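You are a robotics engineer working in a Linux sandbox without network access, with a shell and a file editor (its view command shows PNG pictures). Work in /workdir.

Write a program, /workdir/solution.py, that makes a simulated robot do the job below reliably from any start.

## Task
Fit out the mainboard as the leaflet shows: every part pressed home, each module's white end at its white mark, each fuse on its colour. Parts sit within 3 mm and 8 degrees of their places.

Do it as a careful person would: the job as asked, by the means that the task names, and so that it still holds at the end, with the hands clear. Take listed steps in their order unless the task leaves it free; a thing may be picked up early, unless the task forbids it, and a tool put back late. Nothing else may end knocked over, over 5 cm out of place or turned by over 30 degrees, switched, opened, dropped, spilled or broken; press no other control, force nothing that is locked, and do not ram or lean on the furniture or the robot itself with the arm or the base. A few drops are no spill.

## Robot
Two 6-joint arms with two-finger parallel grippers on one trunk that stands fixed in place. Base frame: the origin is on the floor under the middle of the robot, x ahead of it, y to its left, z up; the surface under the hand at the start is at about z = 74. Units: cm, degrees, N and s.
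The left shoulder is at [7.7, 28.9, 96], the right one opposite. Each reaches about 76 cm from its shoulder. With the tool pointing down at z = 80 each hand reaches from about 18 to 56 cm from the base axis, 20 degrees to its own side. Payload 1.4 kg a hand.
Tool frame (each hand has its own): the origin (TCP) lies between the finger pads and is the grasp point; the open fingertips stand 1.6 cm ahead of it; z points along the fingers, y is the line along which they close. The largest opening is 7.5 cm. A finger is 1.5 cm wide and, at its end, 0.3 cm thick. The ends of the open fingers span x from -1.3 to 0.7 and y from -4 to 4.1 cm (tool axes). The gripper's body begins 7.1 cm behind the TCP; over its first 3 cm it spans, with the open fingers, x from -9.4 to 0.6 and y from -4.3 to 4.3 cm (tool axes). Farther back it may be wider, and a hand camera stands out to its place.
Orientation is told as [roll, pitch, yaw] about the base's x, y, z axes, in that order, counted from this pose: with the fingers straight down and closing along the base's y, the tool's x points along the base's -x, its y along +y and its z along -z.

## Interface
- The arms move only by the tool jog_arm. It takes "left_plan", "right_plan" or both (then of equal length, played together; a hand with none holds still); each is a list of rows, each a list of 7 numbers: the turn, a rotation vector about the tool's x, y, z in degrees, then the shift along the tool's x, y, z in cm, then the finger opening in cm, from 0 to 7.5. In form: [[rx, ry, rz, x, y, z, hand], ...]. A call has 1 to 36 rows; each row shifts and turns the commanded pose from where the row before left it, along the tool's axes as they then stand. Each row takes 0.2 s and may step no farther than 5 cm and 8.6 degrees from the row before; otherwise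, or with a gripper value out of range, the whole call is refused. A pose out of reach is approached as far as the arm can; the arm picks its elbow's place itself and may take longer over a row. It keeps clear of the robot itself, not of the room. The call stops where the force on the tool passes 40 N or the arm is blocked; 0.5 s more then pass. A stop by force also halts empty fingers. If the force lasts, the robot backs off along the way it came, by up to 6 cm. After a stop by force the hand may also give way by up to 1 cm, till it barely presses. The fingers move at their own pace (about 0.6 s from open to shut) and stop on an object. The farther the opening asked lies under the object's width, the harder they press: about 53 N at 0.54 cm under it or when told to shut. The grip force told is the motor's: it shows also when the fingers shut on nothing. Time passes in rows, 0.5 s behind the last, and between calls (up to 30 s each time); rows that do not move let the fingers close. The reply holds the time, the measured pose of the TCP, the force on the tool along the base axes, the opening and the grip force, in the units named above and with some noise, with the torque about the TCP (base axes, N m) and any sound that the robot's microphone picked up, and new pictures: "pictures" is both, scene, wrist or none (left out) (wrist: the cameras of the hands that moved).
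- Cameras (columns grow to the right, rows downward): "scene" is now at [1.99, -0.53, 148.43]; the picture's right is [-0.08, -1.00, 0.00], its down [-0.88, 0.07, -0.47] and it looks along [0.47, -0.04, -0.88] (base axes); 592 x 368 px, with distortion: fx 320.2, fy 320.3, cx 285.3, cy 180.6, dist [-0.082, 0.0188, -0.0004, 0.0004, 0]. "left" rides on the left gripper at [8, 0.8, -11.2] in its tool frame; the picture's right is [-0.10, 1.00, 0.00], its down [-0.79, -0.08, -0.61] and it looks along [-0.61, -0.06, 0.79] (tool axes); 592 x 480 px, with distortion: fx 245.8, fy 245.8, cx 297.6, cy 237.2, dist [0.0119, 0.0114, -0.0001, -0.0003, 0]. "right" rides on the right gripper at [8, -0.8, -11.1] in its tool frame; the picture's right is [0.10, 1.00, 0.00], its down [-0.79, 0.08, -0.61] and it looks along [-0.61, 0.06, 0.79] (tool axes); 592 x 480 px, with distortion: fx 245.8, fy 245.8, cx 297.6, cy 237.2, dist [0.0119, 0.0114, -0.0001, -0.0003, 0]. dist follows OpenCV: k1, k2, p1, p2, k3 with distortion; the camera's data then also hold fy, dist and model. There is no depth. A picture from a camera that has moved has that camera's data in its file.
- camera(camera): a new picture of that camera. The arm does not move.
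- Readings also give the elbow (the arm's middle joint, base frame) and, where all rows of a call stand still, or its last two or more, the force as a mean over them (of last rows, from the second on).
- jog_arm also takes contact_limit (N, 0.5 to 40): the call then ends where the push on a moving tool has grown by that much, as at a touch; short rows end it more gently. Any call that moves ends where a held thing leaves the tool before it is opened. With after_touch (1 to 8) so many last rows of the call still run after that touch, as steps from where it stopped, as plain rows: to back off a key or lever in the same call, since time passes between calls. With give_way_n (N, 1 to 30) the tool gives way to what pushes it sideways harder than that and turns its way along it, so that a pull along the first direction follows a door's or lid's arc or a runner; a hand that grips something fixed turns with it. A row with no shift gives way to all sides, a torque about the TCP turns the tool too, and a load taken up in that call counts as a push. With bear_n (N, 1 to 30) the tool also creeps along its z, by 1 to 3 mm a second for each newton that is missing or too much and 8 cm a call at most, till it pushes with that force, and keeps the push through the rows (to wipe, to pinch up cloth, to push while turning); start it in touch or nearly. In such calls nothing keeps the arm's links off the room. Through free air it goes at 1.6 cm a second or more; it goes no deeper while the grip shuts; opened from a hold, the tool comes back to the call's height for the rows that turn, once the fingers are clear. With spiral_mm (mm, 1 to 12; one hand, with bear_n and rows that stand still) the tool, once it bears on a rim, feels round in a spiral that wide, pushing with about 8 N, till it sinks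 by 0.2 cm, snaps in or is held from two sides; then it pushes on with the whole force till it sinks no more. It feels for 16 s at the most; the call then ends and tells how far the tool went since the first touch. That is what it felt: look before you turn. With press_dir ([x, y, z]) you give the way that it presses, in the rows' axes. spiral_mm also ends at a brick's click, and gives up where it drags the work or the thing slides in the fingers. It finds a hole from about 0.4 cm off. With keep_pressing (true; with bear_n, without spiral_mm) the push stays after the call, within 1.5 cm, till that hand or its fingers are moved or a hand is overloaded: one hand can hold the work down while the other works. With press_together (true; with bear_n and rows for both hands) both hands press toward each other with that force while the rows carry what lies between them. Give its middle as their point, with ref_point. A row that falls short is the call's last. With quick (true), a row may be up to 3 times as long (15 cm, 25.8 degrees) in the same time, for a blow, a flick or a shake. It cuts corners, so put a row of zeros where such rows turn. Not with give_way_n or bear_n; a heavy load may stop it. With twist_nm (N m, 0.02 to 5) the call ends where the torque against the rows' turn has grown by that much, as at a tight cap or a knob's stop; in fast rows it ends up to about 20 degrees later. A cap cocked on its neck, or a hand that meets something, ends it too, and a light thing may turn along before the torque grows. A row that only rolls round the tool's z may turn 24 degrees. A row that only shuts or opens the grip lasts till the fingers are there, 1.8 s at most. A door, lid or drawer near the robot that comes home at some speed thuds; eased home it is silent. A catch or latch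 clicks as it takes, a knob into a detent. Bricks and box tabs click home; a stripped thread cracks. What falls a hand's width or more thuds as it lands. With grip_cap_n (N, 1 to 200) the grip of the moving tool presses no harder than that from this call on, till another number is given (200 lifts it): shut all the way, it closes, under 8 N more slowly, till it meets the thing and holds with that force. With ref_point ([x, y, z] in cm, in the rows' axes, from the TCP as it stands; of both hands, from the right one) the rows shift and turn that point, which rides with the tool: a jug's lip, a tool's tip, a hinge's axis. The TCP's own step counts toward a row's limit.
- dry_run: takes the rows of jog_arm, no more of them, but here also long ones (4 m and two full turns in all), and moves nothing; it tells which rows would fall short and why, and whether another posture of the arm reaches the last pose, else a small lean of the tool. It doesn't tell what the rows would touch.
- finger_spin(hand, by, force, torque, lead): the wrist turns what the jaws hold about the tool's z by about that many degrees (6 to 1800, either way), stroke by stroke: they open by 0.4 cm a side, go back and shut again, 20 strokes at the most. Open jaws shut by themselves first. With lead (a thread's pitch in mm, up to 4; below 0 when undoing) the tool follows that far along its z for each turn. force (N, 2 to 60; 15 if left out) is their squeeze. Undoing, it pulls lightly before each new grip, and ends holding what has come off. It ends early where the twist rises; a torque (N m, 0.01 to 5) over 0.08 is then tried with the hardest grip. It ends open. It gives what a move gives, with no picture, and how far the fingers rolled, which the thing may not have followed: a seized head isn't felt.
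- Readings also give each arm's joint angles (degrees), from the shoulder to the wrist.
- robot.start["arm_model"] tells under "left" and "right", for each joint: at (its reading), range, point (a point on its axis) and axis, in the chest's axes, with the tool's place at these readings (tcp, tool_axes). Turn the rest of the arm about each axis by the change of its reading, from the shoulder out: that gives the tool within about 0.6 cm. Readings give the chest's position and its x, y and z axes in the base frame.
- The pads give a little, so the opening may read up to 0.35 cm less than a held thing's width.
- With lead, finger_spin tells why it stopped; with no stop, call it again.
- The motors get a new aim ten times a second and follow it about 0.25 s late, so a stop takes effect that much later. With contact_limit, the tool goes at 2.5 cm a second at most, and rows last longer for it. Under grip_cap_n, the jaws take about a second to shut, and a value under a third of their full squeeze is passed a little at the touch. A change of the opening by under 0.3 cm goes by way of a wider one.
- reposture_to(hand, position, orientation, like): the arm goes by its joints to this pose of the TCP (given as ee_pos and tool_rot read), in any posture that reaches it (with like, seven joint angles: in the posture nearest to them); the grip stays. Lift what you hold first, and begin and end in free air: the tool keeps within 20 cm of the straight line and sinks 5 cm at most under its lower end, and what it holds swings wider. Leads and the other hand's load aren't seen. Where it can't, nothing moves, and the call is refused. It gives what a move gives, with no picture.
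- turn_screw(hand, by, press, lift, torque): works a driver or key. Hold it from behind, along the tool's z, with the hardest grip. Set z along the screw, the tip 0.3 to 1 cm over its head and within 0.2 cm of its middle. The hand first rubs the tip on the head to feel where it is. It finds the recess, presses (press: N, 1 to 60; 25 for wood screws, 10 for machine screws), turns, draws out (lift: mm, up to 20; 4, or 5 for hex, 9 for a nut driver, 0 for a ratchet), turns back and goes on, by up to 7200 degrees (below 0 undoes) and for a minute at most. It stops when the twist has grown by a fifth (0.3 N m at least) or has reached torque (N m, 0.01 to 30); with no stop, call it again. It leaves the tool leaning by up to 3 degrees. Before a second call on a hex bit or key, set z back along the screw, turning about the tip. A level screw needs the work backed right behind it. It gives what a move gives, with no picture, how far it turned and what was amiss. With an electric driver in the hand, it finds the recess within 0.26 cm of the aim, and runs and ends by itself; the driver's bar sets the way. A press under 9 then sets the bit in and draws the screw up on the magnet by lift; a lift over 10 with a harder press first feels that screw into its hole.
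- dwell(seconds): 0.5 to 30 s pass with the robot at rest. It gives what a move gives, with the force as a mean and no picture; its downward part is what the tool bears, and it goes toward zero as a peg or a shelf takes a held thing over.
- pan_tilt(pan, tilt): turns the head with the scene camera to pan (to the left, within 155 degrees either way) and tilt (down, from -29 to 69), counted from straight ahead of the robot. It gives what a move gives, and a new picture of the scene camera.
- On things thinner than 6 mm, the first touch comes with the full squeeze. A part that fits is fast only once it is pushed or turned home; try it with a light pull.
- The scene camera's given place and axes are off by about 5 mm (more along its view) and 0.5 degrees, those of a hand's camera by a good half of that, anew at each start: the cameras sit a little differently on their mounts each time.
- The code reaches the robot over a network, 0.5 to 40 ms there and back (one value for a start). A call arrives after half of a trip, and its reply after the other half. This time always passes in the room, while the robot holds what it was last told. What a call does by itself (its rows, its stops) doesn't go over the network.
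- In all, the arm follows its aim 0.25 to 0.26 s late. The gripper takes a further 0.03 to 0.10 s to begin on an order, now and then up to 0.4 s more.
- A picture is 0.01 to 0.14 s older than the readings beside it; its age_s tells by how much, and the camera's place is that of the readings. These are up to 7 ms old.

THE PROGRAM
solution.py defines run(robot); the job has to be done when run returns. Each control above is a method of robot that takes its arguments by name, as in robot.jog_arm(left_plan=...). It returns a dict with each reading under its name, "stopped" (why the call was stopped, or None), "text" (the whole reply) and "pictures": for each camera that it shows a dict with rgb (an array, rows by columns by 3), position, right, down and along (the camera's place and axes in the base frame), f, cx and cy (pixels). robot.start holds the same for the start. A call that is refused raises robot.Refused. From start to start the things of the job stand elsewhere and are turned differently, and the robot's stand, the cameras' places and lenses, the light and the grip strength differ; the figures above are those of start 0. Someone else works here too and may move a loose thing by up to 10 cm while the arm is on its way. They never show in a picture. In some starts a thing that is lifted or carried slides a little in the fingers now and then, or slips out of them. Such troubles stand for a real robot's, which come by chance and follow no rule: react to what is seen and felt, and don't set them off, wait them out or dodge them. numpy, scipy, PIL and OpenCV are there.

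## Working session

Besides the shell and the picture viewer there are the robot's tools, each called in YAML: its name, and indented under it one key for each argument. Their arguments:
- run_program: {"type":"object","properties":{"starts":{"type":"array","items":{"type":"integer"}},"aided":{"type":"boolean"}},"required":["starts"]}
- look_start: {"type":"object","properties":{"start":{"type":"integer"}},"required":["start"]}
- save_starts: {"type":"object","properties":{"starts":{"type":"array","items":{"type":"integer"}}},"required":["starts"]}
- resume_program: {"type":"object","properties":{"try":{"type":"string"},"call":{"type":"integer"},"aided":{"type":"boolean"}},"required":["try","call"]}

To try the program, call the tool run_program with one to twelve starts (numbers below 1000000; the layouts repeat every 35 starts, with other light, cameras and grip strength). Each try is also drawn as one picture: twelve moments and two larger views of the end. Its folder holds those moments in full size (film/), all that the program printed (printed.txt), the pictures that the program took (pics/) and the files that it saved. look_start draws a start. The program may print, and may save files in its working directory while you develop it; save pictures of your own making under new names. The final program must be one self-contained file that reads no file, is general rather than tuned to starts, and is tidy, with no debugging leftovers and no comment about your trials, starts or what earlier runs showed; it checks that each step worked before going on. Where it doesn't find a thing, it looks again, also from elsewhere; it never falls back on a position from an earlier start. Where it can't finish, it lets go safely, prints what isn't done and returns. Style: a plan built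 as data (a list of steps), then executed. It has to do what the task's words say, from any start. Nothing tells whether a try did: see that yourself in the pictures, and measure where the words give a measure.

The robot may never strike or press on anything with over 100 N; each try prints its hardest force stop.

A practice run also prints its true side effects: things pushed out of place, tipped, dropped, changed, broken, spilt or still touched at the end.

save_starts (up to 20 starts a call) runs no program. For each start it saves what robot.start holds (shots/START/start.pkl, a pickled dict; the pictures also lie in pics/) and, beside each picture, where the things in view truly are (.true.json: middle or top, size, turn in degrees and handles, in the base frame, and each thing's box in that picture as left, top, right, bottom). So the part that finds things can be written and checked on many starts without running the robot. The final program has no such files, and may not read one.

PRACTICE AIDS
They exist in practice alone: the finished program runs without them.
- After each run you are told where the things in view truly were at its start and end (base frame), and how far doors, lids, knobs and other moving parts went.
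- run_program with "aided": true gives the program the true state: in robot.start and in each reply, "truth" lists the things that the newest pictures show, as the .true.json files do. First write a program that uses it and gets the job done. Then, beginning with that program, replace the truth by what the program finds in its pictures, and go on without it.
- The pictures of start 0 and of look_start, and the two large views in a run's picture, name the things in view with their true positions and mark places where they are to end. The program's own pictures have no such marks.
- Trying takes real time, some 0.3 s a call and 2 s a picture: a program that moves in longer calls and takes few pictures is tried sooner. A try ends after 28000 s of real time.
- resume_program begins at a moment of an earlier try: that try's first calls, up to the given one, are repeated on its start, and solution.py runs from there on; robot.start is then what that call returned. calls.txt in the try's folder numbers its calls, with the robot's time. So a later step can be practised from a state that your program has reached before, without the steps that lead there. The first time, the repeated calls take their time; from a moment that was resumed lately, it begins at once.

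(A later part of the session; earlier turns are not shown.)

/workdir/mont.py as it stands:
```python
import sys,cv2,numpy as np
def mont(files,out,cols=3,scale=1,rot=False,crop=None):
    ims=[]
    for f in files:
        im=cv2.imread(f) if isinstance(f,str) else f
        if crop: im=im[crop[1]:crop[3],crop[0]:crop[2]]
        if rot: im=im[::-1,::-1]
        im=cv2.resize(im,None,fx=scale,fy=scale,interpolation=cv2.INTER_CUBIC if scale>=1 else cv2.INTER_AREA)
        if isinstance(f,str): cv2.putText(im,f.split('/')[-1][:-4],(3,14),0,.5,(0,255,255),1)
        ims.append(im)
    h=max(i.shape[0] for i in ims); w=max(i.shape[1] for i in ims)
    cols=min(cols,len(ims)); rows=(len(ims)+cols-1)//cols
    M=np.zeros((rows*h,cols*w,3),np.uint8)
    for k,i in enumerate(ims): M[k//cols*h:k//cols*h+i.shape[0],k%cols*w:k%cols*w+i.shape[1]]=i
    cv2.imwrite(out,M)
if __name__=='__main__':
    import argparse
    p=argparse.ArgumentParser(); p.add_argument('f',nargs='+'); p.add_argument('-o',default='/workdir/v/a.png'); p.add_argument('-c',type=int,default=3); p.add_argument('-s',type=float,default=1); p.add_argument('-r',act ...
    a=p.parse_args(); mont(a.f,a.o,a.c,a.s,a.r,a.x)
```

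```bash
cd /workdir; cat src/s6_bench.py
```

```text
# ---------------------------------------------------------------------------------------- bench

def columns(places, heights):
    """The points at some heights over each of some places on the table."""
    return np.insert(places, 2, TABLE, -1)[..., None, :] + np.outer(heights, Z)


def cell(spot):
    """The index of the place nearest to a spot."""
    return tuple(((spot[:2] - Ground.CORNER) // 0.5).clip(0, np.array(Bench.PLACES.shape[:2]) - 1).astype(int))


class Bench:
    """What is known of the table and the things on it, and how to move over it."""

    LEVELS, WALL = np.array([0, 0.8, 1.6, 2.4, 3.2, 4.5, 6]), 28.0
    PLACES = Ground.CORNER + 0.5 * (np.moveaxis(np.indices((180, 248)), 0, -1) + 0.5)

    def __init__(self, robot):
        self.robot, self.arms = robot, [Arm(robot, "left"), Arm(robot, "right")]
        self.board, self.rack, self.loose, self.seated = None, None, [], []
        self.extent = self.inland = np.zeros(self.PLACES.shape[:2], bool)  # the places that may be, and surely are, on the table
        self.clutter = np.zeros(self.PLACES.shape[:2], "f4")  # how high other things stand on them
        self.busy, self.eyes = None, [np.zeros(3)]

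    def fitted(self, board):
        return [(BOARD, board), *[(shape, board @ seat) for shape, seat in self.seated]]

    def things(self, but=None):
        board = [] if self.board is None else self.fitted(self.board)
        return [*board, *self.stand(), *[part.thing for part in self.loose if part is not but]]

    def ground(self, but=None):
        return Ground(self.things(but), np.where(self.clutter > 0, TABLE + self.clutter, -1000).astype("f4"))

    def travel(self, arm, pose, grip=None):
        """Take a hand to a pose, rising over whatever lies between, after parking the other."""
        if self.busy not in (None, arm):
            self.park(self.busy)
        self.busy = arm
        points = np.vstack([hand_points(arm.opening), *([carry(grip.held, grip.kind.shape.points)] if grip else [])])
        ground, direct, routes = self.ground(), np.array(arm.route(pose)), []
        bow = np.sin(np.linspace(0, np.pi, len(direct))).clip(0) ** 0.5
        for detour in (0, -7, 7, -14):
            route = np.array([shifted(step, X * detour * share) for step, share in zip(direct, bow)])
            swept = carry_all(route, points)
            lifts = (ground.floor(swept) + 0.5 - swept[..., 2]).max(1).clip(0)
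            route[:, 2, 3] += maximum_filter1d(lifts, 7)
            routes.append((lifts.max() + 0.8 * abs(detour) + max(0, -4 - arm.ease(route).min()), route))
        route = min(routes, key=lambda option: option[0])[1]
        P('  travel', [round(r[0], 1) for r in routes], len(route)) if routes[0][0] > 9 else 0  #D
        arm.rebase()
        arm.move(*route[:-1:2], route[-1], pose, pace=3 if grip else 4.8, rest=1)
        arm.rebase()

    def glide(self, arm, pose):
        """Travel to a pose to look from, for which coming near is good enough."""
        arm.opening = WIDEST
        with suppress(Stopped):
            self.travel(arm, pose)

    def free_spots(self, ground, count=14):
        """Some well spread places on the bare table, as roomy and as handy for the arms as can be had."""
        free = self.inland & (cv2.resize(ground.layers[0], self.extent.shape[::-1], interpolation=cv2.INTER_AREA) < -999)
        room, spots = cv2.distanceTransform(free.astype("u1"), cv2.DIST_L2, 5) * 0.5, []
        merit = np.where(room > 3.2, np.minimum(room, 6) - 0.1 * norm(self.PLACES - [36, self.board[1, 3] / 2]), -np.inf)
        while len(spots) < count and merit.max() > -np.inf:
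            spots.append(self.PLACES[np.unravel_index(merit.argmax(), merit.shape)])
            merit[norm(self.PLACES - spots[-1]) < 5] = -np.inf
        return spots

    def park(self, arm):
        self.busy = arm
        self.travel(arm, frame((23, 0, TABLE + 25) + 47 * arm.outward, pointing(30 * arm.outward[1], 0)))
        self.busy = None

    def outlooks(self, arm, points):
        """Safe poses for a hand to look from, and how well, from 0 to 1, each one shows each point."""
        grid = itertools.product(range(20, 64, 6), range(-12, 40, 7), (11, 18), range(-75, 76, 30), (15, 0, -15, -30), (-15, 0, 15))
        poses = np.array([frame((x, 0, TABLE + z) + y * arm.outward, pointing(*angles)) for x, y, z, *angles in grid])
        poses = poses[arm.ease(poses) > 5]
        hands = carry_all(poses, np.vstack([HAND.points, fingers(WIDEST).points]))
        poses = poses[(hands[..., 2] > self.ground().floor(hands) + 1.5).all(1)]
        local = (points - poses[:, None, :3, 3]) @ poses[:, :3, :3]
        return poses, arm.field.sees(local, 20) * plainness(points - carry_all(poses, arm.mount[None, :3, 3]))

    def set_up(self):
        """Find the board from above, then calibrate both arms on it; give the pictures taken."""
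        for arm in self.arms:
            arm.find_fingers([self.robot.start["pictures"][arm.side]])
            self.park(arm)
        for pan, tilt in ((0, 58), (15, 50), (-15, 50), (0, 67)):
            picture = self.robot.pan_tilt(pan=pan, tilt=tilt)["pictures"]["scene"]
            overview = View(picture, camera_pose(picture))
            found = locate_board(overview, frame((48, 0, TABLE)), 18, range(-12, 13, 6))
            P('overview', found.share, found.count, found.pose[:3, 3], turn_of(found.pose))  #D
            if found.share > 0.6:
                break
        else:
            raise Trouble("the board is not to be seen")
        self.board = rough = frame((*found.pose[:2, 3], TABLE), turn(Z * turn_of(found.pose)[2]))
        self.find_table(overview)
        sightings, shots = [], []
        for arm in self.arms:
            poses, merits = self.outlooks(arm, carry(self.board, [(x, y, DECK) for x in (-6, 0, 6) for y in (-9, 0, 9)]))
            poses = poses[((merits > 0).sum(1) >= 7) & (merits.sum(1) > 2.2)]
            postures = arm.angles(poses) * [2, 2, 2, 1, 1, 0.4]
            chosen, pictures = [norm(postures - postures.mean(0)).argmin()], []
            while len(chosen) < 7:
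                chosen.append(norm(postures[:, None] - postures[chosen]).min(1).argmax())
            P('calibration views', len(poses))  #D
            for pose in poses[chosen]:
                self.glide(arm, pose)
                pictures.append(arm.picture())
                shots.append((arm, arm.read, pictures[-1]))
                view = arm.view(pictures[-1], arm.read)
                found = locate_board(view, self.board, 4)
                P(arm.side, found.share, found.count, twist_between(self.board, found.pose))  #D
                if found.share > 0.6 and found.count > 150:
                    sightings.append((arm, arm.read, inverse(view.pose) @ found.pose))
                    self.board = calibrate(self.arms, rough, sightings)
            arm.find_fingers(pictures)
        self.board = calibrate(self.arms, rough, sightings)
        overview.pose = self.board @ inverse(rough) @ overview.pose
        P('calibrated', self.board[:3, 3], turn_of(self.board), *[arm.errors[:7] for arm in self.arms])  #D
        self.find_table(overview)
        return [arm.view(picture, read) for arm, read, picture in shots]

    def find_table(self, view):
        """Mark the places on the table, and wall off those where something tall hides its far edge."""
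        bare = view.shows_table(columns(self.PLACES, np.arange(0, 60, 2)), [(BOARD, self.board)])
        _, labels, stats, _ = cv2.connectedComponentsWithStats(bare[..., 0].astype("u1"))
        largest = (labels == 1 + stats[1:, cv2.CC_STAT_AREA].argmax()).astype("u1")
        table = cv2.fillConvexPoly(0 * largest, cv2.convexHull(cv2.findNonZero(largest)), 1)
        walled = (~bare.any(-1) & (self.PLACES[..., 0] > self.board[0, 3] + 8)).astype("u1")
        self.clutter = self.WALL * cv2.morphologyEx(walled, cv2.MORPH_OPEN, np.ones((5, 5))).astype("f4")
        self.extent = cv2.dilate(table, np.ones((13, 13))) > cv2.dilate(self.clutter, np.ones((5, 5)))
        self.inland = cv2.erode(table, np.ones((5, 5))) > 0
        self.chart([view], self.extent & self.inland)

    def chart(self, views, region):
        """Set how high unknown things stand: up to where the bare table shows through the air above them."""
        points = columns(self.PLACES[region], self.LEVELS)
        seen, clear = np.zeros((2, *points.shape[:2]))
        for view in views:
            steep = unit(points - view.eye)[..., 2] < -0.5
            seen += steep & view.sees(points)
            clear += steep & view.shows_table(points, self.things())
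        empty = (clear >= np.maximum(1, 0.3 * seen)) | (self.LEVELS == self.LEVELS[-1])
        self.clutter[region] = np.where(seen[:, 0] > 0, self.LEVELS[empty.argmax(1)], self.clutter[region])

    def scan(self, points, enough):
        """Views, from new places if possible, that between them show points about `enough` well."""
        options = [(arm, *self.outlooks(arm, points)) for arm in self.arms]
        shown, chosen = np.zeros(len(points)), []
        while len(chosen) < 12:
            gains = [(np.minimum(shown + merits, enough) - shown).sum(1) * (1 if arm is self.busy else 0.9)
                     * (0.6 + 0.08 * norm(carry_all(poses, arm.mount[None, :3, 3]) - self.eyes).min(1).clip(0, 5))
                     for arm, poses, merits in options]
            side = np.argmax([gain.max() for gain in gains])
            arm, poses, merits = options[side]
            best = gains[side].argmax()
            if gains[side][best] < 0.015 * enough * len(points):
                break
            chosen.append((arm, poses[best]))
            shown = np.minimum(shown + merits[best], enough)
            self.eyes.append(carry(poses[best], arm.mount[:3, 3]))
        P('scan', len(chosen), 'cover', np.percentile(shown / enough, [1, 5, 20, 50]))  #D
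        views = []
        for arm, pose in sorted(chosen, key=lambda choice: (choice[0] is not self.busy, choice[0].side, choice[1][0, 3])):
            self.glide(arm, pose)
            views.append(arm.look())
        return views

    def survey(self, centre, radius, kinds, awry=True, views=()):
        """Find anew what lies within a radius of a point."""
        region = self.extent & (norm(self.PLACES - centre[:2]) < radius)
        stride, enough = (5, 0.8) if radius > 15 else (3, 2.4)
        views = [*views, *self.scan(columns(self.PLACES[::stride, ::stride][region[::stride, ::stride]], [1])[:, 0], enough)]
        self.loose = [part for part in self.loose if part.kind not in kinds or not region[cell(part.middle)]]
        dump('survey', (views, [], self.board, self.extent, self.clutter, [(a.errors, a.mount, a.given_mount) for a in self.arms], centre, radius, [(s, p) for s, p in self.seated], self.rack, [(p.kind.name, p.pose) for p in self.loose]))  #D
        self.find_rack(views, region)
        self.find_parts(views, region, kinds, awry)
        self.chart(views, region)

    def find_rack(self, views, region):
        """Fit the fuse stand to the best of the white patches of about its size."""
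        found = []
        for view in views:
            for _, spot, area in view.blobs([("white",)], self.fitted(self.board), TABLE + 0.5):
                if 14 < area < 55 and region[cell(spot)] and view.merit(spot) > 0.25:
                    pose, patch = frame((*spot[:2], TABLE)), Patch(view, spot + (CUBE - 0.5) * [11, 11, 1], 1.5, cells=80)
                    tries = [patch.slide(RACK, spun(pose, RACK, angle), {PAINT["black"]: 4}) for angle in range(0, 180, 6)]
                    rack = fit(RACK, max(tries, key=lambda m: m[0])[1], [view], (), [0.6, 0.6, 0.15, 0.5, 0.5, 5], (5, 3, 2, 2))
                    found.append((rack.share * min(1, rack.count / 120) * patch.agreement(RACK, rack.pose, "white"), rack.pose))
        P('racks', np.array([q for q, _ in found]), [pose[:2, 3].round(1).tolist() for q, pose in found if q > .4][:3]); LAST['racks'] = found  #D
        best, pose = max(found, key=lambda rack: rack[0], default=(0, None))
        self.rack = pose if best > 0.4 else self.rack

    def strays(self, view, things):
        """The hue, place and merit of each patch in a view that may be a part other than some known things."""
        patches = [(hue, spot, view.merit(spot) * min(area, 1.5)) for hue, spot, area in view.blobs(HUES, things, TABLE + 1)
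                   if 0.3 < area < 10 and self.extent[cell(spot)] and view.merit(spot) > 0.3]
        rings = np.reshape([spot for _, spot, _ in patches], (-1, 1, 3)) + [3 * turn(Z * angle)[0] for angle in range(0, 360, 20)]
        in_the_open = view.shows_table(rings, things).sum(1) > 0.4 * view.sees(rings).sum(1)
        return list(itertools.compress(patches, in_the_open))

    def find_parts(self, views, region, kinds, awry):
        """Add the parts of some kinds that lie in a region; with `awry` also toppled ones and those on the board."""
        seeds, tried = [], []
        for view in views:
            board = view.mask([carry(self.board, BOARD.points)], 0)
            seeds += [(view, hue, spot, merit) for hue, spot, merit in self.strays(view, self.things_in(view) if awry else self.things())
                      if region[cell(spot)] and (awry or not view.read_off(board, view.project(spot)[0]))]
        supports = Ground([*self.fitted(self.board), *self.stand()])
        for view, hue, spot, _ in sorted(seeds, key=lambda seed: -seed[3]):
            pixel = view.project(spot)[0]
            known = [part for part in self.loose if part.kind.hue in hue
                     and cv2.pointPolygonTest(view.outline(around(*part.thing, 0.3)), pixel, False) > 0]
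            if known or sum(its_hue is hue and norm(spot - its_spot) < 2 for its_hue, its_spot in tried) >= 2:
                continue
            tried.append((hue, spot))
            middle = view.on_level(pixel, supports.level(spot) + 0.7)
            witnesses = sorted((other for other in views if other is not view and other.merit(middle) > 0.2),
                               key=lambda other: -other.merit(middle + 2.4 * (CUBE - 0.5)).mean())[:3]
            leaning = supports.close_to(spot)
            guesses = [(kind, pose) for kind in kinds if kind.hue in hue for pose in attitudes(kind, awry, leaning)]
            part = guesses and identify([view, *witnesses], middle - 0.7 * Z, guesses, self.things(), leaning)
            P('seed', spot[:2], len(guesses), len(witnesses), part and (part.kind.name, part.middle, round(part.quality, 2))); LAST.setdefault('found', []).append((view, part, self.things()))  #D
            if part and part.quality > 0.6 and all(norm(part.middle - other.middle) > 1.2 for other in self.loose):
                self.loose.append(Part(part.kind, part.pose, part.quality, awry or part.kind in FUSES.values()))

    def stand(self):
        return [] if self.rack is None else [(RACK, self.rack)]

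    def things_in(self, view):
        """The known things, with the board where a view has it."""
        return [*self.fitted(self.see_board(view, self.board)), *self.stand(), *[part.thing for part in self.loose]]

    def see_board(self, view, guess, others=()):
        """The board's pose as a view has it."""
        others = [*self.fitted(guess)[1:], *others]
        found = fit(BOARD, guess, [view], others, [0.6, 0.6, 0.6, 1, 1, 1], (10, 7, 5, 3, 2, 2))
        if found.share < 0.55 and found.count > 40:
            found = max(found, locate_board(view, guess, 1.8, others=others), key=lambda option: option.share)
        P('  board', found.share, found.count, twist_between(guess, found.pose))  #D
        return found.pose
```

```bash
cd /workdir; cat src/s7_job.py; cat build.py ed.py dbg.py
```

```text
# ------------------------------------------------------------------------------------------ job

@dataclass(frozen=True)
class Step:
    name: str
    kind: Kind
    at: tuple  # the socket's middle on the board

    @property
    def seat(self):
        return frame((*self.at, self.kind.rim - self.kind.depth))


PLAN = [
    Step("screen module", SCREEN, (-4.2, 4.3)),
    Step("processor module", PROCESSOR, (-4.0, 8.5)),
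    *[Step(f"driver module {n}", DRIVER, (1.2, y)) for n, y in enumerate(AXES_Y, 1)],
    *[Step(f"relay {n}", RELAY, (x, -0.5)) for n, x in enumerate(RELAY_X, 1)],
    *[Step(f"{colour} fuse", FUSES[colour], (-4.0, y)) for colour, y in FUSE_Y.items()],
    *[Step(f"terminal plug {n}", PLUG, (5.55, y)) for n, y in enumerate(AXES_Y, 1)],
]


def sight_slack(view, point, along, across, angle):
    """A fit's slack that differs along the line of sight, where a picture tells least, and across it."""
    ray = unit(point - view.eye)
    slack = np.diag([across ** 2] * 3 + [angle ** 2] * 3)
    slack[:3, :3] += (along ** 2 - across ** 2) * np.outer(ray, ray)
    return slack


class Grip:
    """A part in a hand."""

    def __init__(self, arm, kind, axis, pose):
        """`axis` is the part's own axis along which the flat pads hold it square and in their middle, if any."""
        self.arm, self.kind, self.axis, self.held = arm, kind, axis, inverse(arm.tool) @ pose
        way = Y if axis is None else self.held[:3, axis] * np.sign(self.held[1, axis])
        pivot = carry(self.held, kind.grip)
        self.held = frame(pivot * [1, 0, 1], turn(np.degrees(np.cross(way, Y)))) @ frame(-pivot) @ self.held

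    @property
    def pose(self):
        return self.arm.tool @ self.held

    def tool_for(self, pose):
        return pose @ inverse(self.held)

    def refit(self, view, others, along, across, angle, start=np.zeros(6)):
        """Fit the part in the hand, letting it slide and pivot between the pads, from a twist in the tool's axes."""
        shape, closing, pivot = self.kind.shape, self.arm.tool[:3, 1], frame(carry(self.held, self.kind.grip))
        tightness = np.linalg.inv(sight_slack(view, carry(self.pose, shape.middle), along, across, angle))
        tightness[:3, :3] += np.outer(closing, closing) / 0.04 ** 2
        tightness[3:, 3:] += (np.eye(3) - np.outer(closing, closing)) / 0.4 ** 2
        pose = self.arm.tool @ pivot @ nudge(start) @ inverse(pivot) @ self.held
        return fit(shape, pose, [view], others, np.linalg.inv(tightness), (4, 3, 2, 2))

    def check(self, view, others, fresh=False):
        """Follow the part if it has moved in the fingers, as it may well have if the grip is `fresh`."""
        kind = self.kind
        if self.arm.gap < 0.25:
            raise Trouble(f"the {kind.name} is not in the hand")
        if self.axis is None:
            return
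        if not -0.5 < self.arm.gap - kind.widths[self.axis] < 0.45:
            raise Trouble(f"the {kind.name} is not square in the fingers")
        poses = [self.refit(view, others, *slack).pose for slack in ((0.002, 0.004, 0.1), (0.15 if fresh else 0.05, 0.25, 2))]
        merits = [judge(view, kind, pose, others) + bonus for pose, bonus in zip(poses, (0 if fresh else 0.07, 0))]
        if max(merits) < 0.7:
            for x, z, angle in itertools.product((-0.4, 0, 0.4), (0, 0.4), (-14, 0, 14)):
                poses.append(self.refit(view, others, 0.2, 0.25, 6, np.array([x, 0, z, 0, angle, 0])).pose)
                merits.append(judge(view, kind, poses[-1], others) - 0.08)
        P('  held', np.array(merits[:2]), max(merits), np.argmax(merits), twist_between(self.held, inverse(self.arm.tool) @ poses[np.argmax(merits)]), 'gap', self.arm.gap)  #D
        self.held = inverse(self.arm.tool) @ poses[np.argmax(merits)]


class Job(Bench):
    """Moves the parts from the table into their sockets."""

    def __init__(self, robot):
        super().__init__(robot)
        self.grip, self.doubt, self.move = None, None, None

    def wanted(self):
        return [kind for kind in KINDS if any(step.kind is kind for step in PLAN[len(self.seated):])]

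    def recognise(self, view, part):
        """Bring a part's pose up to date from a close view; tell whether it lies much as was thought."""
        kind, before, others = part.kind, part.pose, self.things(part)
        supports = Ground([*self.fitted(self.board), *self.stand()])
        leaning, spot = part.awry and supports.close_to(part.middle), np.r_[part.middle[:2], foot(*part.thing)]
        guesses = [(kind, pose) for pose in [shifted(before, -spot), *attitudes(kind, part.awry, leaning)]]
        found = identify([view], spot, guesses, others, leaning, 2)
        P('hover', found and found.quality, found and twist_between(before, found.pose), LAST['options']); snap(G, view, [(found or part).thing], 'hover'); dump('hover', (kind.name, view, self.busy.tool, self.busy.gap, (found or part).pose, others))  #D
        if not found or found.quality < 0.58:
            self.loose.remove(part)
            raise Trouble(f"the {kind.name} is no longer where it was")
        part.pose = max(lookalikes(kind, found.pose), key=lambda pose: np.trace(inverse(before) @ pose))
        return norm(turn_of(inverse(before) @ part.pose)) < 9

    def make_sure_of_room(self, view, spot):
        """Raise the alarm if a part has turned up near a spot."""
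        ground = self.ground()
        for _, stray, _ in self.strays(view, self.things()):
            if norm(stray - spot) < 5.5 and not ground.close_to(stray):
                self.clutter[cell(stray)] = 2.4
                raise Trouble("something new lies in the way")

    def take(self, part, move):
        """Pick a part up, unless it turns out to lie so that another hold may suit it better."""
        arm, style, kind = move.arm, move.style, part.kind
        shape, holds = kind.shape, HOLDS[kind]
        width = kind.widths[holds.axes[move.hold]]

        def target():
            return style.aim(part) @ holds.tools[move.hold]

        def tips_at(height):
            return shifted(target(), Z * (height - carry(target(), FINGERTIPS)[:, 2].min()))

        def look():
            view = arm.look()
            poses = [part.pose, Patch(view, around(*part.thing, 0.2), 0.9, others).slide(*part.thing)[1]]
            poses = [fit(shape, pose, [view], others, sight_slack(view, part.middle, 0.3, 0.3, 1.5), (5, 3, 2, 2)).pose for pose in poses]
            merits = [judge(view, kind, pose, others) for pose in poses]
            old = part.pose  #D
            part.pose = poses[int(merits[1] > merits[0] + 0.03)]
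            P('look', np.array(merits), twist_between(old, part.pose), 'tips over foot', carry(arm.tool, FINGERTIPS)[:, 2].min() - foot(*part.thing), 'F', arm.lift, 'off', twist_between(target(), arm.tool)); snap(G, view, [part.thing], 'look'); dump('look', (kind.name, view, arm.tool, arm.gap, part.pose, others))  #D
            if max(merits) < 0.35:
                raise Trouble(f"the {kind.name} is not between the fingers")
            return twist_between(target(), arm.tool)

        arm.opening = min(width + 2 * style.clearance(kind) + 1.8, WIDEST)
        self.travel(arm, above(target(), 5.5))
        view = arm.look()
        if not self.recognise(view, part):
            return
        self.make_sure_of_room(view, part.middle)
        arm.opening, others = min(width + 2 * style.clearance(kind), WIDEST), self.things(part)
        for _ in range(3):
            arm.move(tips_at(carry(part.pose, shape.points)[:, 2].max() + 0.5), pace=1, rest=1)
            off = look()
            arm.rebase()
            if norm(off[:2]) < 0.6 * style.play:
                break
        tips = carry(target(), FINGERTIPS)[:, 2]
        if tips.min() < foot(*part.thing) + 0.25:
            for _ in range(3):
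                arm.press(tips_at(foot(*part.thing) - 0.1), FINGERTIPS[tips.argmin()], [2, 4], rise=1.5)
                if norm(look()[:2]) < 0.25:
                    break
                arm.move(tips_at(foot(*part.thing) + 1.5), rest=1)
                arm.rebase()
            else:
                arm.press(tips_at(foot(*part.thing) - 0.1), FINGERTIPS[tips.argmin()], [2, 4], rise=1.5)
            arm.move(rest=1)
        else:
            arm.move(shifted(target(), Z * 0.1), pace=0.4, rest=1)
            for _ in range(3):
                if twist_between(target(), arm.tool)[2] < 0.15:
                    break
                arm.rebase()
                arm.move(target(), pace=0.3, rest=1)
            look()
        self.loose.remove(part)
        self.grip = Grip(arm, kind, None if style.skew else holds.axes[move.hold], part.pose)
        arm.set_opening(0)
        arm.rebase()
        arm.move(shifted(arm.tool, Z * 2), above(arm.tool, 3), pace=1, rest=1)
        view = arm.look()
        self.grip.check(view, others, fresh=True)
        snap(G, view, [(shape, self.grip.pose)], 'held'); dump('held', (kind.name, view, arm.tool, arm.gap, self.grip.pose, others))  #D

    def let_go(self):
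        arm, self.grip = self.grip.arm, None
        arm.move(rest=1)
        arm.set_opening(arm.gap + 2 * RELEASE_PLAY + 0.1)
        arm.rebase()
        arm.move(shifted(arm.tool, Z * 3), pace=0.9, rest=1)

    def set_down(self, pose, wary=True):
        """Put the held part on the table."""
        grip, arm, kind = self.grip, self.grip.arm, self.grip.kind
        self.travel(arm, grip.tool_for(shifted(pose, Z * 3)), grip)
        if wary:
            view = arm.look()
            grip.check(view, self.things())
            view.covered |= view.mask([around(kind.shape, grip.pose, 0.3)], 3)
            self.make_sure_of_room(view, pose[:3, 3])
        underside = (*carry(pose, kind.shape.middle)[:2], TABLE)
        arm.press(grip.tool_for(shifted(pose, -Z * 0.3)), carry(grip.held @ inverse(pose), underside), [2, 4], rise=1.5)
        P('set down', arm.lift, twist_between(pose, grip.pose))  #D
        self.loose.insert(0, Part(kind, shifted(pose, (grip.pose - pose)[:3, 3] * [1, 1, 0]), awry=not upright(pose)))
        self.let_go()

    def unload(self):
        """Put the held part down wherever that is easiest."""
        grip, ground = self.grip, self.ground()
        stops = stopovers(RESTS[grip.kind], self.free_spots(ground))
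        tools = grip.tool_for(stops)
        costs = awkwardness(tools, grip.arm.gap + 1.2, [grip.arm], ground)[0] + 20 * ~natural(tools) - stops[:, 2, 2]
        costs += 3 * (TABLE - carry_all(tools, FINGERTIPS)[..., 2].min(1)).clip(0) + 0.03 * norm(tools[:, :3, 3] - grip.arm.tool[:3, 3])
        self.set_down(stops[costs.argmin()], wary=False)

    def gauge(self, seat, guess):
        """The board as seen from here, how far the held part is from its seat, and the line of sight to it."""
        grip, arm, kind = self.grip, self.grip.arm, self.grip.kind
        view = arm.look()
        seen = self.see_board(view, guess, [(kind.shape, grip.pose)])
        grip.check(view, self.fitted(seen))
        off = twist_between(seat, inverse(seen) @ grip.pose)
        P('gauge', 'off', off, 'F', arm.lift, true_near(carry(grip.pose, kind.shape.middle))); snap(G, view, [(kind.shape, grip.pose), (BOARD, seen)], 'gauge'); dump('gauge', (kind.name, view, arm.tool, arm.gap, grip.pose, self.fitted(seen), seat))  #D
        return seen, off, unit(carry(grip.pose, kind.shape.middle) - view.eye) @ seen[:3, :3]

    def plug_in(self, seat):
        """Line the held part up over its socket, push it in and let go; `seat` is its pose on the board."""
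        grip, arm, kind, bias = self.grip, self.grip.arm, self.grip.kind, np.zeros(6)

        def goal(height):
            return grip.tool_for(board @ frame(seat[:3, 3] + bias[:3] + Z * height, turn(bias[3:]) @ seat[:3, :3]))

        def nearest(off, ray, low, high):
            """The least distance from the socket's axis, between two heights, that the picture allows."""
            places = off[:3] + np.linspace(-0.3, 0.3, 13)[:, None] * ray
            return np.hypot(norm(places[:, :2]), places[:, 2] - places[:, 2].clip(low, high)).min()

        self.travel(arm, grip.tool_for(self.board @ shifted(seat, Z * (kind.depth + 2))), grip)
        board = self.gauge(seat, self.board)[0]
        for _ in range(12):
            if arm.ease(goal(0)) < -4 or not self.ground().room(carry(goal(0.3), hand_points(arm.gap))):
                raise Trouble(f"the {kind.name} sits too badly in the fingers")
            arm.press(goal(kind.depth - 0.15), grip.held[:3, 3], np.linspace(0.5, 5, 10), rise=2.2, stir=0.3, twist=1)
            seen, off, ray = self.gauge(seat, board)
            if nearest(off, ray, 0, kind.depth + 0.05) < 0.17:
                to_hand = inverse(arm.tool) @ shifted(seen, Z * 0.25)
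                arm.press(goal(kind.depth - 0.3), grip.held[:3, 3], [10, 15, 20, 24])
                seen, pushed, its_ray = self.gauge(seat, arm.tool @ to_hand)
                P('PUSHED', kind.name, 'sink', off[2] - pushed[2], 'z', pushed[2], 'near', nearest(pushed, its_ray, 0, 0.1))  #D
                if nearest(pushed, its_ray, 0, 0.1) < 0.15 and (pushed[2] < 0.25 or off[2] - pushed[2] > 0.25):
                    break
            if off[2] > kind.depth - 0.35:
                off[:3] += ray * np.clip((kind.depth - off[2]) / ray[2], -0.3, 0.3)
            bias -= off * [0.8, 0.8, 0, 0.6, 0.6, 0.6]
        else:
            raise Trouble(f"the {kind.name} does not enter its socket")
        arm.press(goal(0), grip.held[:3, 3], [10, 0])
        self.let_go()
        return board

    def standing_out(self, arm, kind, seat, board):
        """How far the highest corner of a plugged part stands above where it belongs, and the board as seen."""
        view = arm.look()
        board = self.see_board(view, board, [(kind.shape, board @ seat)])
        fits = [fit(kind.shape, board @ shifted(seat, Z * rise), [view], self.fitted(board), [0.02, 0.02, 0.2, 2, 2, 1], (3, 2, 2))
                for rise in (0, 0.25, 0.5)]
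        merits = [judge(view, kind, found.pose, self.fitted(board)) for found in fits]
        found = fits[np.argmax(merits)]
        P('seated?', np.array(merits), found.count, twist_between(board @ seat, found.pose), true_near(carry(found.pose, kind.shape.middle))); snap(G, view, [(kind.shape, found.pose), (BOARD, board)], 'seated'); dump('seated', (kind.name, view, arm.tool, arm.gap, found.pose, self.fitted(board), seat))  #D
        if max(merits) < 0.35:
            raise Trouble(f"the {kind.name} is not in its socket")
        return (inverse(board) @ found.pose - seat)[2, 3], board

    def advance(self, step, penalties):
        """Bring the best of the parts that suit a step one move nearer to its socket; tell whether it got there."""
        parts = [part for part in self.loose if part.kind is step.kind]
        if not parts:
            self.survey(self.board[:3, 3], 50, [step.kind])
        for part in sorted(parts, key=lambda part: -part.quality):
            ground = self.ground(part)
            self.move = plan_move(part, self.board @ step.seat, self.arms, ground, self.free_spots(ground), penalties)
            if self.move:
                T = part.pose @ HOLDS[part.kind].tools[self.move.hold]; P('=====', step.name, self.move.arm.side, 'axis', HOLDS[part.kind].axes[self.move.hold], 'tilt', np.degrees(np.arctan2(T[2, 0], -T[2, 2])), part.middle, part.quality, self.move.style, 'stop', None if self.move.stop is None else self.move.stop[:2, 3])  #D
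                self.take(part, self.move)
                break
        else:
            for part in parts[:1]:
                self.survey(part.middle, 6, self.wanted())
        if self.grip and self.move.stop is not None:
            self.set_down(self.move.stop @ inverse(self.move.style.aim(part)) @ part.pose)
        elif self.grip:
            seat = inverse(self.board) @ self.move.seat
            self.standing_out(self.move.arm, step.kind, seat, self.plug_in(seat))
            self.seated.append((step.kind.shape, seat))
            return True
        return False

    def recover(self):
        """Free the working hand, and look anew at the place where things went wrong."""
        arm = self.busy
        arm.rebase()
        arm.move(shifted(arm.tool, Z * 2), above(arm.tool, 3), pace=1, rest=1)
        if self.grip and arm.gap > 0.3:
            self.unload()
            self.doubt = self.loose[0].middle
        self.grip = None
        self.survey(self.doubt, 12, self.wanted())
        self.doubt = None

    def do(self, step):
        penalties = np.zeros((len(self.arms), len(HOLDS[step.kind].tools)))
        for _ in range(16):
            try:
                if self.doubt is not None:
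                    self.recover()
                elif self.advance(step, penalties):
                    return
            except Trouble as trouble:
                print(f"{step.name}: {trouble}")
                P('!!!!!', step.name, trouble)  #D
                if self.move and self.doubt is None:
                    penalties[self.arms.index(self.move.arm)] += HOLDS[step.kind].like(self.move.hold)
                self.doubt = self.busy.tool[:3, 3]
        raise Trouble(f"giving up on the {step.name}")

    def withdraw(self):
        """Put down whatever is still held and take both hands clear of the work."""
        with suppress(Trouble):
            if self.grip:
                self.unload()
        with suppress(Trouble):
            if self.busy:
                self.park(self.busy)


def run(robot):
    robot = Rec(robot)  #D
    job = Job(robot)
    try:
        views = job.set_up()
        job.survey(job.board[:3, 3], 36, KINDS, False, views)
        for step in PLAN:
            job.do(step)
    except (Trouble, robot.Refused) as trouble:
        print(trouble)
    job.withdraw()
    missing = [step.name for step in PLAN[len(job.seated):]]
    print("Not done: " + ", ".join(missing) if missing else "The mainboard is fitted out.")
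import glob,sys,re
s=''.join(open(f).read() for f in sorted(glob.glob('/workdir/src/s[0-9]_*.py'))).rstrip()+'\n'
open('/workdir/sol.py','w').write(s)
if len(sys.argv)>1:
    if sys.argv[1]=='final': s=''.join(l for l in s.splitlines(True) if not l.rstrip().endswith('#D'))
    elif sys.argv[1]!='dev': s+=open(sys.argv[1]).read()
    open('/workdir/solution.py','w').write(s)
def sub(f,a,b,n=1):
    f='/workdir/src/'+{'1':'s1_geom','2':'s2_shapes','3':'s3_vision','4':'s4_arm','5':'s5_plan','6':'s6_bench','7':'s7_job'}[str(f)]+'.py'
    s=open(f).read(); assert s.count(a)>=1,(f,a); open(f,'w').write(s.replace(a,b,n))
def swap(f,start,end,new):
    f='/workdir/src/'+{'1':'s1_geom','2':'s2_shapes','3':'s3_vision','4':'s4_arm','5':'s5_plan','6':'s6_bench','7':'s7_job'}[str(f)]+'.py'
    s=open(f).read(); i=s.index(start); j=s.index(end,i+1) if end else len(s); open(f,'w').write(s[:i]+new+s[j:])
import numpy as np,pickle,cv2,os,time,sys
np.set_printoptions(precision=2,suppress=True,linewidth=220)
OUT=None; N=[0]; T0=time.time(); LAST={}; SN=[0]; ON=[False]
def P(*a):
    global OUT
    if not ON[0]: return
    if OUT is None: OUT=open('out.txt','a')
    print(f'[{N[0]}]',*[f'{x:.2f}' if isinstance(x,(float,np.floating)) else x for x in a],file=OUT,flush=True)
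class Rec:
    def __init__(s,r):
        s.r=r; s.start=r.start; s.Refused=r.Refused; s.f=open('log.txt','a'); LAST.update(r.start); ON[0]=True; N[0]=0; SN[0]=0
        global OUT; OUT=None
        os.makedirs('snap',exist_ok=True)
    def __getattr__(s,name):
        def call(**k):
            t=time.time(); r=getattr(s.r,name)(**k); N[0]+=1; LAST.update(r)
            h='left' if 'left_plan' in k or k.get('camera')=='left' else 'right'
            extra=[l for l in r['text'].split('\n') if l.split(':')[0] not in r and 'allow a turn' not in l]
            pl=k.get(h+'_plan'); o={a:b for a,b in k.items() if 'plan' not in a and a!='pictures'}
            if name=='jog_arm': print(N[0],h[0],len(pl),np.sum(pl,0)[:6],'g%.2f'%pl[-1][6],o,'->',r[h+'_ee_pos'],r[h+'_tool_rot'],'F',r[h+'_ft_force'],'g',r[h+'_finger_gap'],r[h+'_finger_force'],r['stopped'],'t',r['time'],'%.1fs'%(time.time()-t),extra,file=s.f,flush=True)
            else: print(N[0],name,o,'t',r.get('time'),'%.1fs'%(time.time()-t),file=s.f,flush=True)
            if name=='jog_arm' and (o or r['stopped'] or extra): P('   call',o,r['stopped'],extra,'F',r[h+'_ft_force'])
            return r
        return call
def snap(G,v,things,txt='',half=None,n=300):
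    if not ON[0]: return
    shape,pose=things[0]; c,z=v.project(G['carry'](pose,shape.middle)); h=half or max(shape.radius*1.6,3.0)*v.f/z; S=n/2/h
    M=np.array([[S,0,n/2-S*c[0]],[0,S,n/2-S*c[1]]]); im=cv2.warpAffine(v.rgb,M,(n,n),flags=cv2.INTER_CUBIC); im=((np.clip(im,0,255)/255)**.7*255).astype('u1')[:,:,::-1].copy()
    for i,(shape,pose) in enumerate(things):
        e=G['find_edges'](v,shape,pose,things[:i]+things[i+1:],2)
        for u,o,w in zip(v.project(G['carry'](pose,shape.edge_points[e.index]))[0],e.offset,e.weight):
            p=M@[*u,1]; cv2.circle(im,(int(p[0]*8),int(p[1]*8)),5,(0,255,0) if w>0 and abs(o)<.7 else (255,0,255),-1,cv2.LINE_AA,3)
    if v.own_hand: im=im[::-1,::-1].copy()
    txt=f'{N[0]} {txt}'; cv2.putText(im,txt,(2,13),0,.42,(0,0,0),3); cv2.putText(im,txt,(2,13),0,.42,(255,255,255),1)
    SN[0]+=1; cv2.imwrite(f'snap/{N[0]:04d}_{SN[0]:03d}.png',im)
def dump(name,obj):
    if not ON[0]: return
    def enc(o):
        t=type(o).__name__
        if t=='View': return dict(view=1,rgb=cv2.imencode('.png',np.clip(o.rgb*.8+.5,0,255).astype('u1'))[1],pose=o.pose,f=o.f,centre=o.centre,size=o.size,own_hand=enc(o.own_hand),covered=np.packbits(o.covered))
        if t=='Shape': return dict(shape=1,paints=o.paints,corners=o.corners)
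        if t in('list','tuple'): return [enc(x) for x in o]
        return o
    pickle.dump(enc(obj),open(f'snap/{N[0]:04d}_{name}.pkl','wb'))
def true_near(p):
    T=LAST.get('truth') or []
    if not T: return None
    t=min(T,key=lambda t:np.linalg.norm(np.array(t['centre'])-p)); return t['name'],t['centre'],t['yaw'],t['tilt']
```

```bash
cd /workdir; ls runs | tail -8; grep -E "PUSHED|seated\?|=====|!!!!!" runs/025_start3/out.txt | cut -c1-190 | head -70
```

```text
024_start2
024_start20
024_start22
024_start4
025_start0
025_start2
025_start22
025_start3
[51] ===== screen module left axis 0 tilt -41.89 [66.31  5.38 74.57] 0.82 Style(play=0.5, skew=12, cost=3.0) stop [35.75 28.25]
[53] !!!!! screen module the screen module is no longer where it was
[54] !!!!! screen module the left hand fell short
[55] !!!!! screen module the left hand fell short
[56] !!!!! screen module the left hand fell short
[71] ===== screen module left axis 1 tilt -41.33 [66.17  5.48 74.66] 0.76 Style(play=0.5, skew=-25, cost=4.083333333333334) stop [50.25 16.75]
[73] !!!!! screen module the screen module is no longer where it was
[90] ===== screen module left axis 0 tilt -42.14 [66.49  5.39 74.6 ] 0.79 Style(play=0.5, skew=12, cost=3.0) stop [35.75 28.25]
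[91] !!!!! screen module the left hand fell short
[109] ===== screen module left axis 1 tilt -43.29 [66.48  5.47 74.68] 0.82 Style(play=0.5, skew=-25, cost=4.083333333333334) stop [50.25 16.75]
[129] ===== screen module left axis 1 tilt -11.95 [50.17 16.72 74.7 ] 1.00 Style(play=0.8, skew=0, cost=0) stop None
[131] ===== screen module left axis 1 tilt -12.40 [49.75 17.06 74.66] 1.00 Style(play=0.8, skew=0, cost=0) stop None
[142] !!!!! screen module the screen module sits too badly in the fingers
[158] ===== screen module left axis 1 tilt -11.63 [42.04  5.96 74.58] 0.80 Style(play=0.8, skew=0, cost=0) stop None
[179] PUSHED screen module sink 0.26 z 0.25 near 0.08
[184] seated? [0.75 0.75 0.75] 86 [-0.01  0.02  0.24  0.1  -0.04  0.86] ('screen module', [48.8, 4.8, 76.5], -90.0, 3)
[184] ===== processor module left axis 0 tilt -11.89 [56.14 23.26 74.31] 0.88 Style(play=0.8, skew=0, cost=0) stop None
[199] PUSHED processor module sink 0.52 z 0.01 near 0.02
[204] seated? [0.8  0.8  0.35] 136 [ 0.    0.    0.05 -0.37 -0.33  0.15] ('processor module', [49.0, 9.0, 76.3], -90.0, 0)
[204] ===== driver module 1 left axis 1 tilt -17.94 [57.87 18.66 74.82] 0.81 Style(play=0.8, skew=0, cost=0) stop [50.75 21.75]
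[222] ===== driver module 1 left axis 1 tilt -18.00 [50.81 21.76 75.13] 1.00 Style(play=0.8, skew=0, cost=0) stop None
[239] PUSHED driver module sink 0.46 z 0.13 near 0.04
[244] seated? [0.51 0.51 0.33] 66 [ 0.01  0.04 -0.01  3.35 -0.63 -0.04] ('driver module', [54.2, 8.5, 76.7], -90.0, 2)
[244] ===== driver module 2 left axis 1 tilt -23.19 [43.46 20.03 74.86] 0.80 Style(play=0.8, skew=0, cost=0) stop None
[260] PUSHED driver module sink 0.41 z 0.06 near 0.04
[265] seated? [0.53 0.53 0.37] 76 [ 0.04  0.04  0.05  2.84 -2.18  0.29] ('driver module', [54.2, 4.5, 76.7], -90.0, 2)
[265] ===== driver module 3 left axis 0 tilt 5.65 [34.7  20.34 74.74] 0.75 Style(play=0.8, skew=0, cost=0) stop [36.25 20.75]
[274] !!!!! driver module 3 the driver module is not square in the fingers
[288] ===== driver module 3 left axis 1 tilt -0.61 [35.89 21.14 75.08] 0.80 Style(play=0.8, skew=0, cost=0) stop [36.25 21.25]
[303] ===== driver module 3 left axis 1 tilt -30.00 [36.25 21.38 75.13] 1.00 Style(play=0.8, skew=0, cost=0) stop None
[318] PUSHED driver module sink 0.45 z 0.07 near 0.02
[323] seated? [0.59 0.58 0.51] 79 [ 0.04  0.02  0.03  1.86 -2.17  0.45] ('driver module', [54.2, 0.5, 76.7], -90.0, 2)
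[323] ===== driver module 4 right axis 1 tilt -29.76 [41.72 16.29 74.95] 0.79 Style(play=0.8, skew=0, cost=0) stop None
[341] PUSHED driver module sink 0.46 z 0.12 near 0.01
[346] seated? [0.59 0.6  0.52] 76 [ 0.04 -0.02  0.08 -0.62 -2.33  0.43] ('driver module', [54.2, -3.5, 76.8], -90.0, 1)
[346] ===== driver module 5 right axis 0 tilt -25.36 [42.98 10.98 74.75] 0.74 Style(play=0.8, skew=0, cost=0) stop None
[364] PUSHED driver module sink 0.05 z 0.14 near 0.14
[369] seated? [0.5  0.55 0.55] 52 [-0.01 -0.03  0.25 -1.3   2.99  0.73] ('driver module', [54.3, -7.0, 76.5], -90.0, 0)
[369] ===== relay 1 right axis 1 tilt -16.71 [37.48 12.02 74.7 ] 0.98 Style(play=0.8, skew=0, cost=0) stop None
[388] PUSHED relay sink 0.42 z 0.01 near 0.01
[393] seated? [0.9 0.9 0.9] 72 [-0.01  0.    0.11 -0.15 -0.13 -0.42] ('blue relay', [50.7, 0.0, 76.8], 90.0, 2)
[393] ===== relay 2 right axis 0 tilt -37.42 [64.49 -5.81 74.53] 0.87 Style(play=0.8, skew=0, cost=0) stop None
[410] PUSHED relay sink 0.29 z 0.02 near 0.02
[415] seated? [0.83 0.82 0.57] 64 [-0.05 -0.01  0.09 -0.26  1.54 -0.25] ('blue relay', [47.4, 0.0, 76.8], -90.0, 3)
[415] ===== red fuse right axis 0 tilt 21.15 [32.21  0.19 73.88] 0.93 Style(play=0.5, skew=25, cost=4.083333333333334) stop [ 47.07 -23.14]
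[431] ===== red fuse right axis 0 tilt 1.62 [ 46.67 -22.16  74.24] 1.00 Style(play=0.8, skew=0, cost=0) stop [ 47.07 -23.14]
[433] ===== red fuse right axis 0 tilt -43.33 [ 47.23 -22.08  74.03] 1.00 Style(play=0.8, skew=0, cost=0) stop None
[449] PUSHED red fuse sink 0.46 z -0.17 near 0.02
[454] seated? [0.6  0.61 0.83] 27 [ 0.    0.09  0.7   4.48 -0.13  0.05] ('red fuse', [49.0, -3.9, 76.6], 90.0, 1)
[454] ===== blue fuse right axis 0 tilt 9.04 [ 31.48 -15.04  73.95] 0.96 Style(play=0.5, skew=-55, cost=6.583333333333333) stop [ 49.86 -18.48]
[466] !!!!! blue fuse something new lies in the way
[482] ===== blue fuse right axis 0 tilt 2.10 [ 43.23 -21.47  73.94] 0.97 Style(play=0.8, skew=0, cost=0) stop [ 47.07 -23.14]
[498] ===== blue fuse right axis 0 tilt -43.19 [ 46.36 -22.29  74.24] 1.00 Style(play=0.8, skew=0, cost=0) stop None
[520] PUSHED blue fuse sink 0.08 z 0.70 near 0.32
[524] PUSHED blue fuse sink 0.07 z 0.72 near 0.33
[538] PUSHED blue fuse sink 0.52 z 0.16 near 0.15
[543] seated? [0.71 0.76 0.86] 26 [ 0.    0.    0.52 -0.25 -0.39  1.26] ('blue fuse', [49.0, -6.2, 76.6], 92.0, 1)
[543] ===== yellow fuse left axis 0 tilt 24.92 [32.8  10.17 74.36] 0.79 Style(play=0.8, skew=0, cost=0) stop [35.93 16.64]
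[560] ===== yellow fuse right axis 0 tilt -43.19 [36.25 15.71 74.24] 1.00 Style(play=0.8, skew=0, cost=0) stop None
[593] PUSHED yellow fuse sink -0.01 z -0.20 near 0.09
[598] seated? [0.6  0.77 0.79] 25 [ 0.   -0.    0.47 -0.22 -0.34  0.53] ('yellow fuse', [48.8, -8.5, 76.9], 90.0, 22)
[598] ===== terminal plug 1 right axis 1 tilt -47.62 [ 69.09 -17.1   74.78] 0.84 Style(play=0.5, skew=12, cost=3.0) stop [41.75  8.25]
[614] ===== terminal plug 1 left axis 1 tilt -29.99 [41.44  8.34 75.  ] 1.00 Style(play=0.8, skew=0, cost=0) stop None
[617] ===== terminal plug 1 left axis 1 tilt -30.22 [41.33  7.43 74.73] 1.00 Style(play=0.8, skew=0, cost=0) stop None
[632] PUSHED terminal plug sink 0.60 z -0.10 near 0.02
[637] seated? [0.82 0.57 0.56] 39 [ 0.   -0.   -0.04 -0.02 -0.01  0.07] ('terminal plug', [58.5, 8.5, 76.6], 90.0, 0)
[637] ===== terminal plug 2 right axis 1 tilt -41.09 [ 63.44 -14.01  74.84] 0.80 Style(play=0.8, skew=0, cost=0) stop None
[648] !!!!! terminal plug 2 the right hand fell short
[649] !!!!! terminal plug 2 the right hand fell short
[665] ===== terminal plug 2 left axis 1 tilt -30.02 [ 37.   -15.86  74.85] 0.80 Style(play=0.8, skew=0, cost=0) stop None
```

```bash
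cd /workdir; grep -n "blocked" runs/025_start3/log.txt | cut -c1-260 | head; cat tools.py | head -80; cat sn.py
```

```text
683:683 l 5 [-6.62 16.22  3.41  9.62  2.88  6.79] g0.00 {} -> [58.67, 5.24, 77.18] [-0.1, -25.4, 2.4] F [9.2, -6.7, 0.2] g 1.99 52.7 stopped in row 5 (left hand): the arm was blocked (hand on something outside); the commanded pose is now the measured one t 138
714:714 l 5 [-6.55 16.23  3.34  9.59  2.88  6.72] g0.00 {} -> [58.52, 5.05, 77.4] [0.3, -25.5, 1.5] F [7.3, -3.6, -0.1] g 2.01 53.2 stopped in row 5 (left hand): the arm was blocked (hand on something outside); the commanded pose is now the measured one t 1446
744:744 l 5 [-6.6  18.05  4.42 11.09  3.24  5.82] g0.00 {} -> [58.64, 5.07, 77.48] [-0.3, -32.2, 1.9] F [4.7, -2.9, 0.6] g 1.99 53.1 stopped in row 5 (left hand): the arm was blocked; the commanded pose is now the measured one t 1499.5 1.8s []
777:777 r 6 [ 7.53 19.64 -6.57 12.65 -3.62  6.49] g0.00 {} -> [58.48, 4.0, 77.82] [0.2, -37.2, 1.2] F [-9.5, -8.0, 0.4] g 2.01 53.1 stopped in row 6 (right hand): the arm was blocked (hand on something outside); the commanded pose is now the measured one t 157
818:818 r 6 [ 7.12 19.79 -6.76 12.77 -3.42  6.37] g0.00 {} -> [58.43, 3.97, 77.75] [0.0, -37.2, 1.9] F [-11.3, -7.6, 5.2] g 2.02 53.1 stopped in row 6 (right hand): the arm was blocked (hand on something outside); the commanded pose is now the measured one t 1
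from sol import *
import pickle,json,time
from mont import mont
from kin import rpy
np.set_printoptions(precision=2,suppress=True,linewidth=200)
def campose(c): return frame(c['position'],squared_up(np.array([c['right'],c['down'],c['along']]).T))
def show(v,shape,pose,others=(),n=230,half=None,R=2,txt=''):
    e=find_edges(v,shape,pose,others,R); c,z=v.project(carry(pose,shape.middle)); h=half or shape.radius*1.4*v.f/z; S=n/2/h
    M=np.array([[S,0,n/2-S*c[0]],[0,S,n/2-S*c[1]]]); im=cv2.warpAffine(v.rgb,M,(n,n),flags=cv2.INTER_CUBIC); im=((np.clip(im,0,255)/255)**.7*255).astype('u1')[:,:,::-1].copy()
    for u,o,w in zip(v.project(carry(pose,shape.edge_points[e.index]))[0],e.offset,e.weight):
        p=M@[*u,1]; cv2.circle(im,(int(p[0]*8),int(p[1]*8)),6,(0,255,0) if w>0 and abs(o)<.7 else (255,0,255),-1,cv2.LINE_AA,3)
    if v.own_hand: im=im[::-1,::-1].copy()
    cv2.putText(im,txt,(2,13),0,.42,(0,0,0),3); cv2.putText(im,txt,(2,13),0,.42,(255,255,255),1); return im
def truth(s):
    T={}
    for c in['scene','left','right']:
        for t in json.load(open(f'/workdir/shots/{s}/pics/000_{c}.true.json'))['things']: T[tuple(t['centre'])]=t
    return list(T.values())
KN={k.name:k for k in KINDS}; KN['blue relay']=RELAY

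SH={}
def undump(f):
    def dec(o):
        if isinstance(o,dict) and 'view' in o:
            v=View.__new__(View); v.rgb=cv2.imdecode(o['rgb'],1).astype('f4')/.8; v.pose,v.f,v.centre,v.size=o['pose'],o['f'],o['centre'],o['size']
            v.own_hand=dec(o['own_hand']); v.covered=np.unpackbits(o['covered']).reshape(v.rgb.shape[:2])>0; return v
        if isinstance(o,dict) and 'shape' in o:
            if len(o['paints'])==len(BOARD.paints): return BOARD
            k=o['corners'].tobytes()+o['paints'].tobytes()
            if k not in SH: SH[k]=Shape(list(zip(o['paints'],o['corners'])),2)
            return SH[k]
        if isinstance(o,list): return [dec(x) for x in o]
        return o
    return dec(pickle.load(open(f,'rb')))
def bench(run):
    s=int(run.split('start')[1]); import glob
    class R: start=pickle.load(open(f'/workdir/shots/{s%35}/start.pkl','rb'))
    job=Job(R); views,more,job.board,job.extent,job.clutter,A=undump(sorted(glob.glob(f'/workdir/runs/{run}/snap/*survey.pkl'))[0])
    for a,x in zip(job.arms,A): a.errors,a.mount,a.given_mount=x
    return job,views,more
def pic(v): 
    im=np.clip(v.rgb,0,255).astype('u1')[:,:,::-1].copy(); return im[::-1,::-1].copy() if v.own_hand else im
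def hmap(job):
    im=cv2.applyColorMap((np.sqrt(job.clutter/16)*255).astype('u1'),cv2.COLORMAP_JET); im[~job.extent]=0; return cv2.resize(im[::-1,::-1],None,fx=3,fy=3,interpolation=cv2.INTER_NEAREST)
def rebal(vs):
    for v in vs: v.balance()
def bench2(run,k=0):
    s=int(run.split('start')[1]); import glob
    class R: start=pickle.load(open(f'/workdir/shots/{s%35}/start.pkl','rb'))
    job=Job(R); views,_,job.board,job.extent,job.clutter,A,c,r,job.seated,job.rack,L=undump(sorted(glob.glob(f'/workdir/runs/{run}/snap/*survey.pkl'))[k])
    job.loose=[Part(KN[n],p) for n,p in L]; job.inland=job.extent
    for a,x in zip(job.arms,A): a.errors,a.mount,a.given_mount=x
    return job,views,np.array(c),r
import sys,glob,cv2,numpy as np
from mont import mont
run=sys.argv[1]; ims=[]; size=250
for a in sys.argv[2:]:
    if a.startswith('s='): size=int(a[2:]); continue
    lo,hi=(map(int,a.split('-')) if '-' in a else (int(a),)*2)
    ims+=[f for f in sorted(glob.glob(f'runs/{run}/snap/*.png')) if lo<=int(f.split('/')[-1][:4])<=hi]
mont([cv2.resize(cv2.imread(f),(size,size),interpolation=cv2.INTER_AREA) for f in ims],'v/a.png',1500//size)
```

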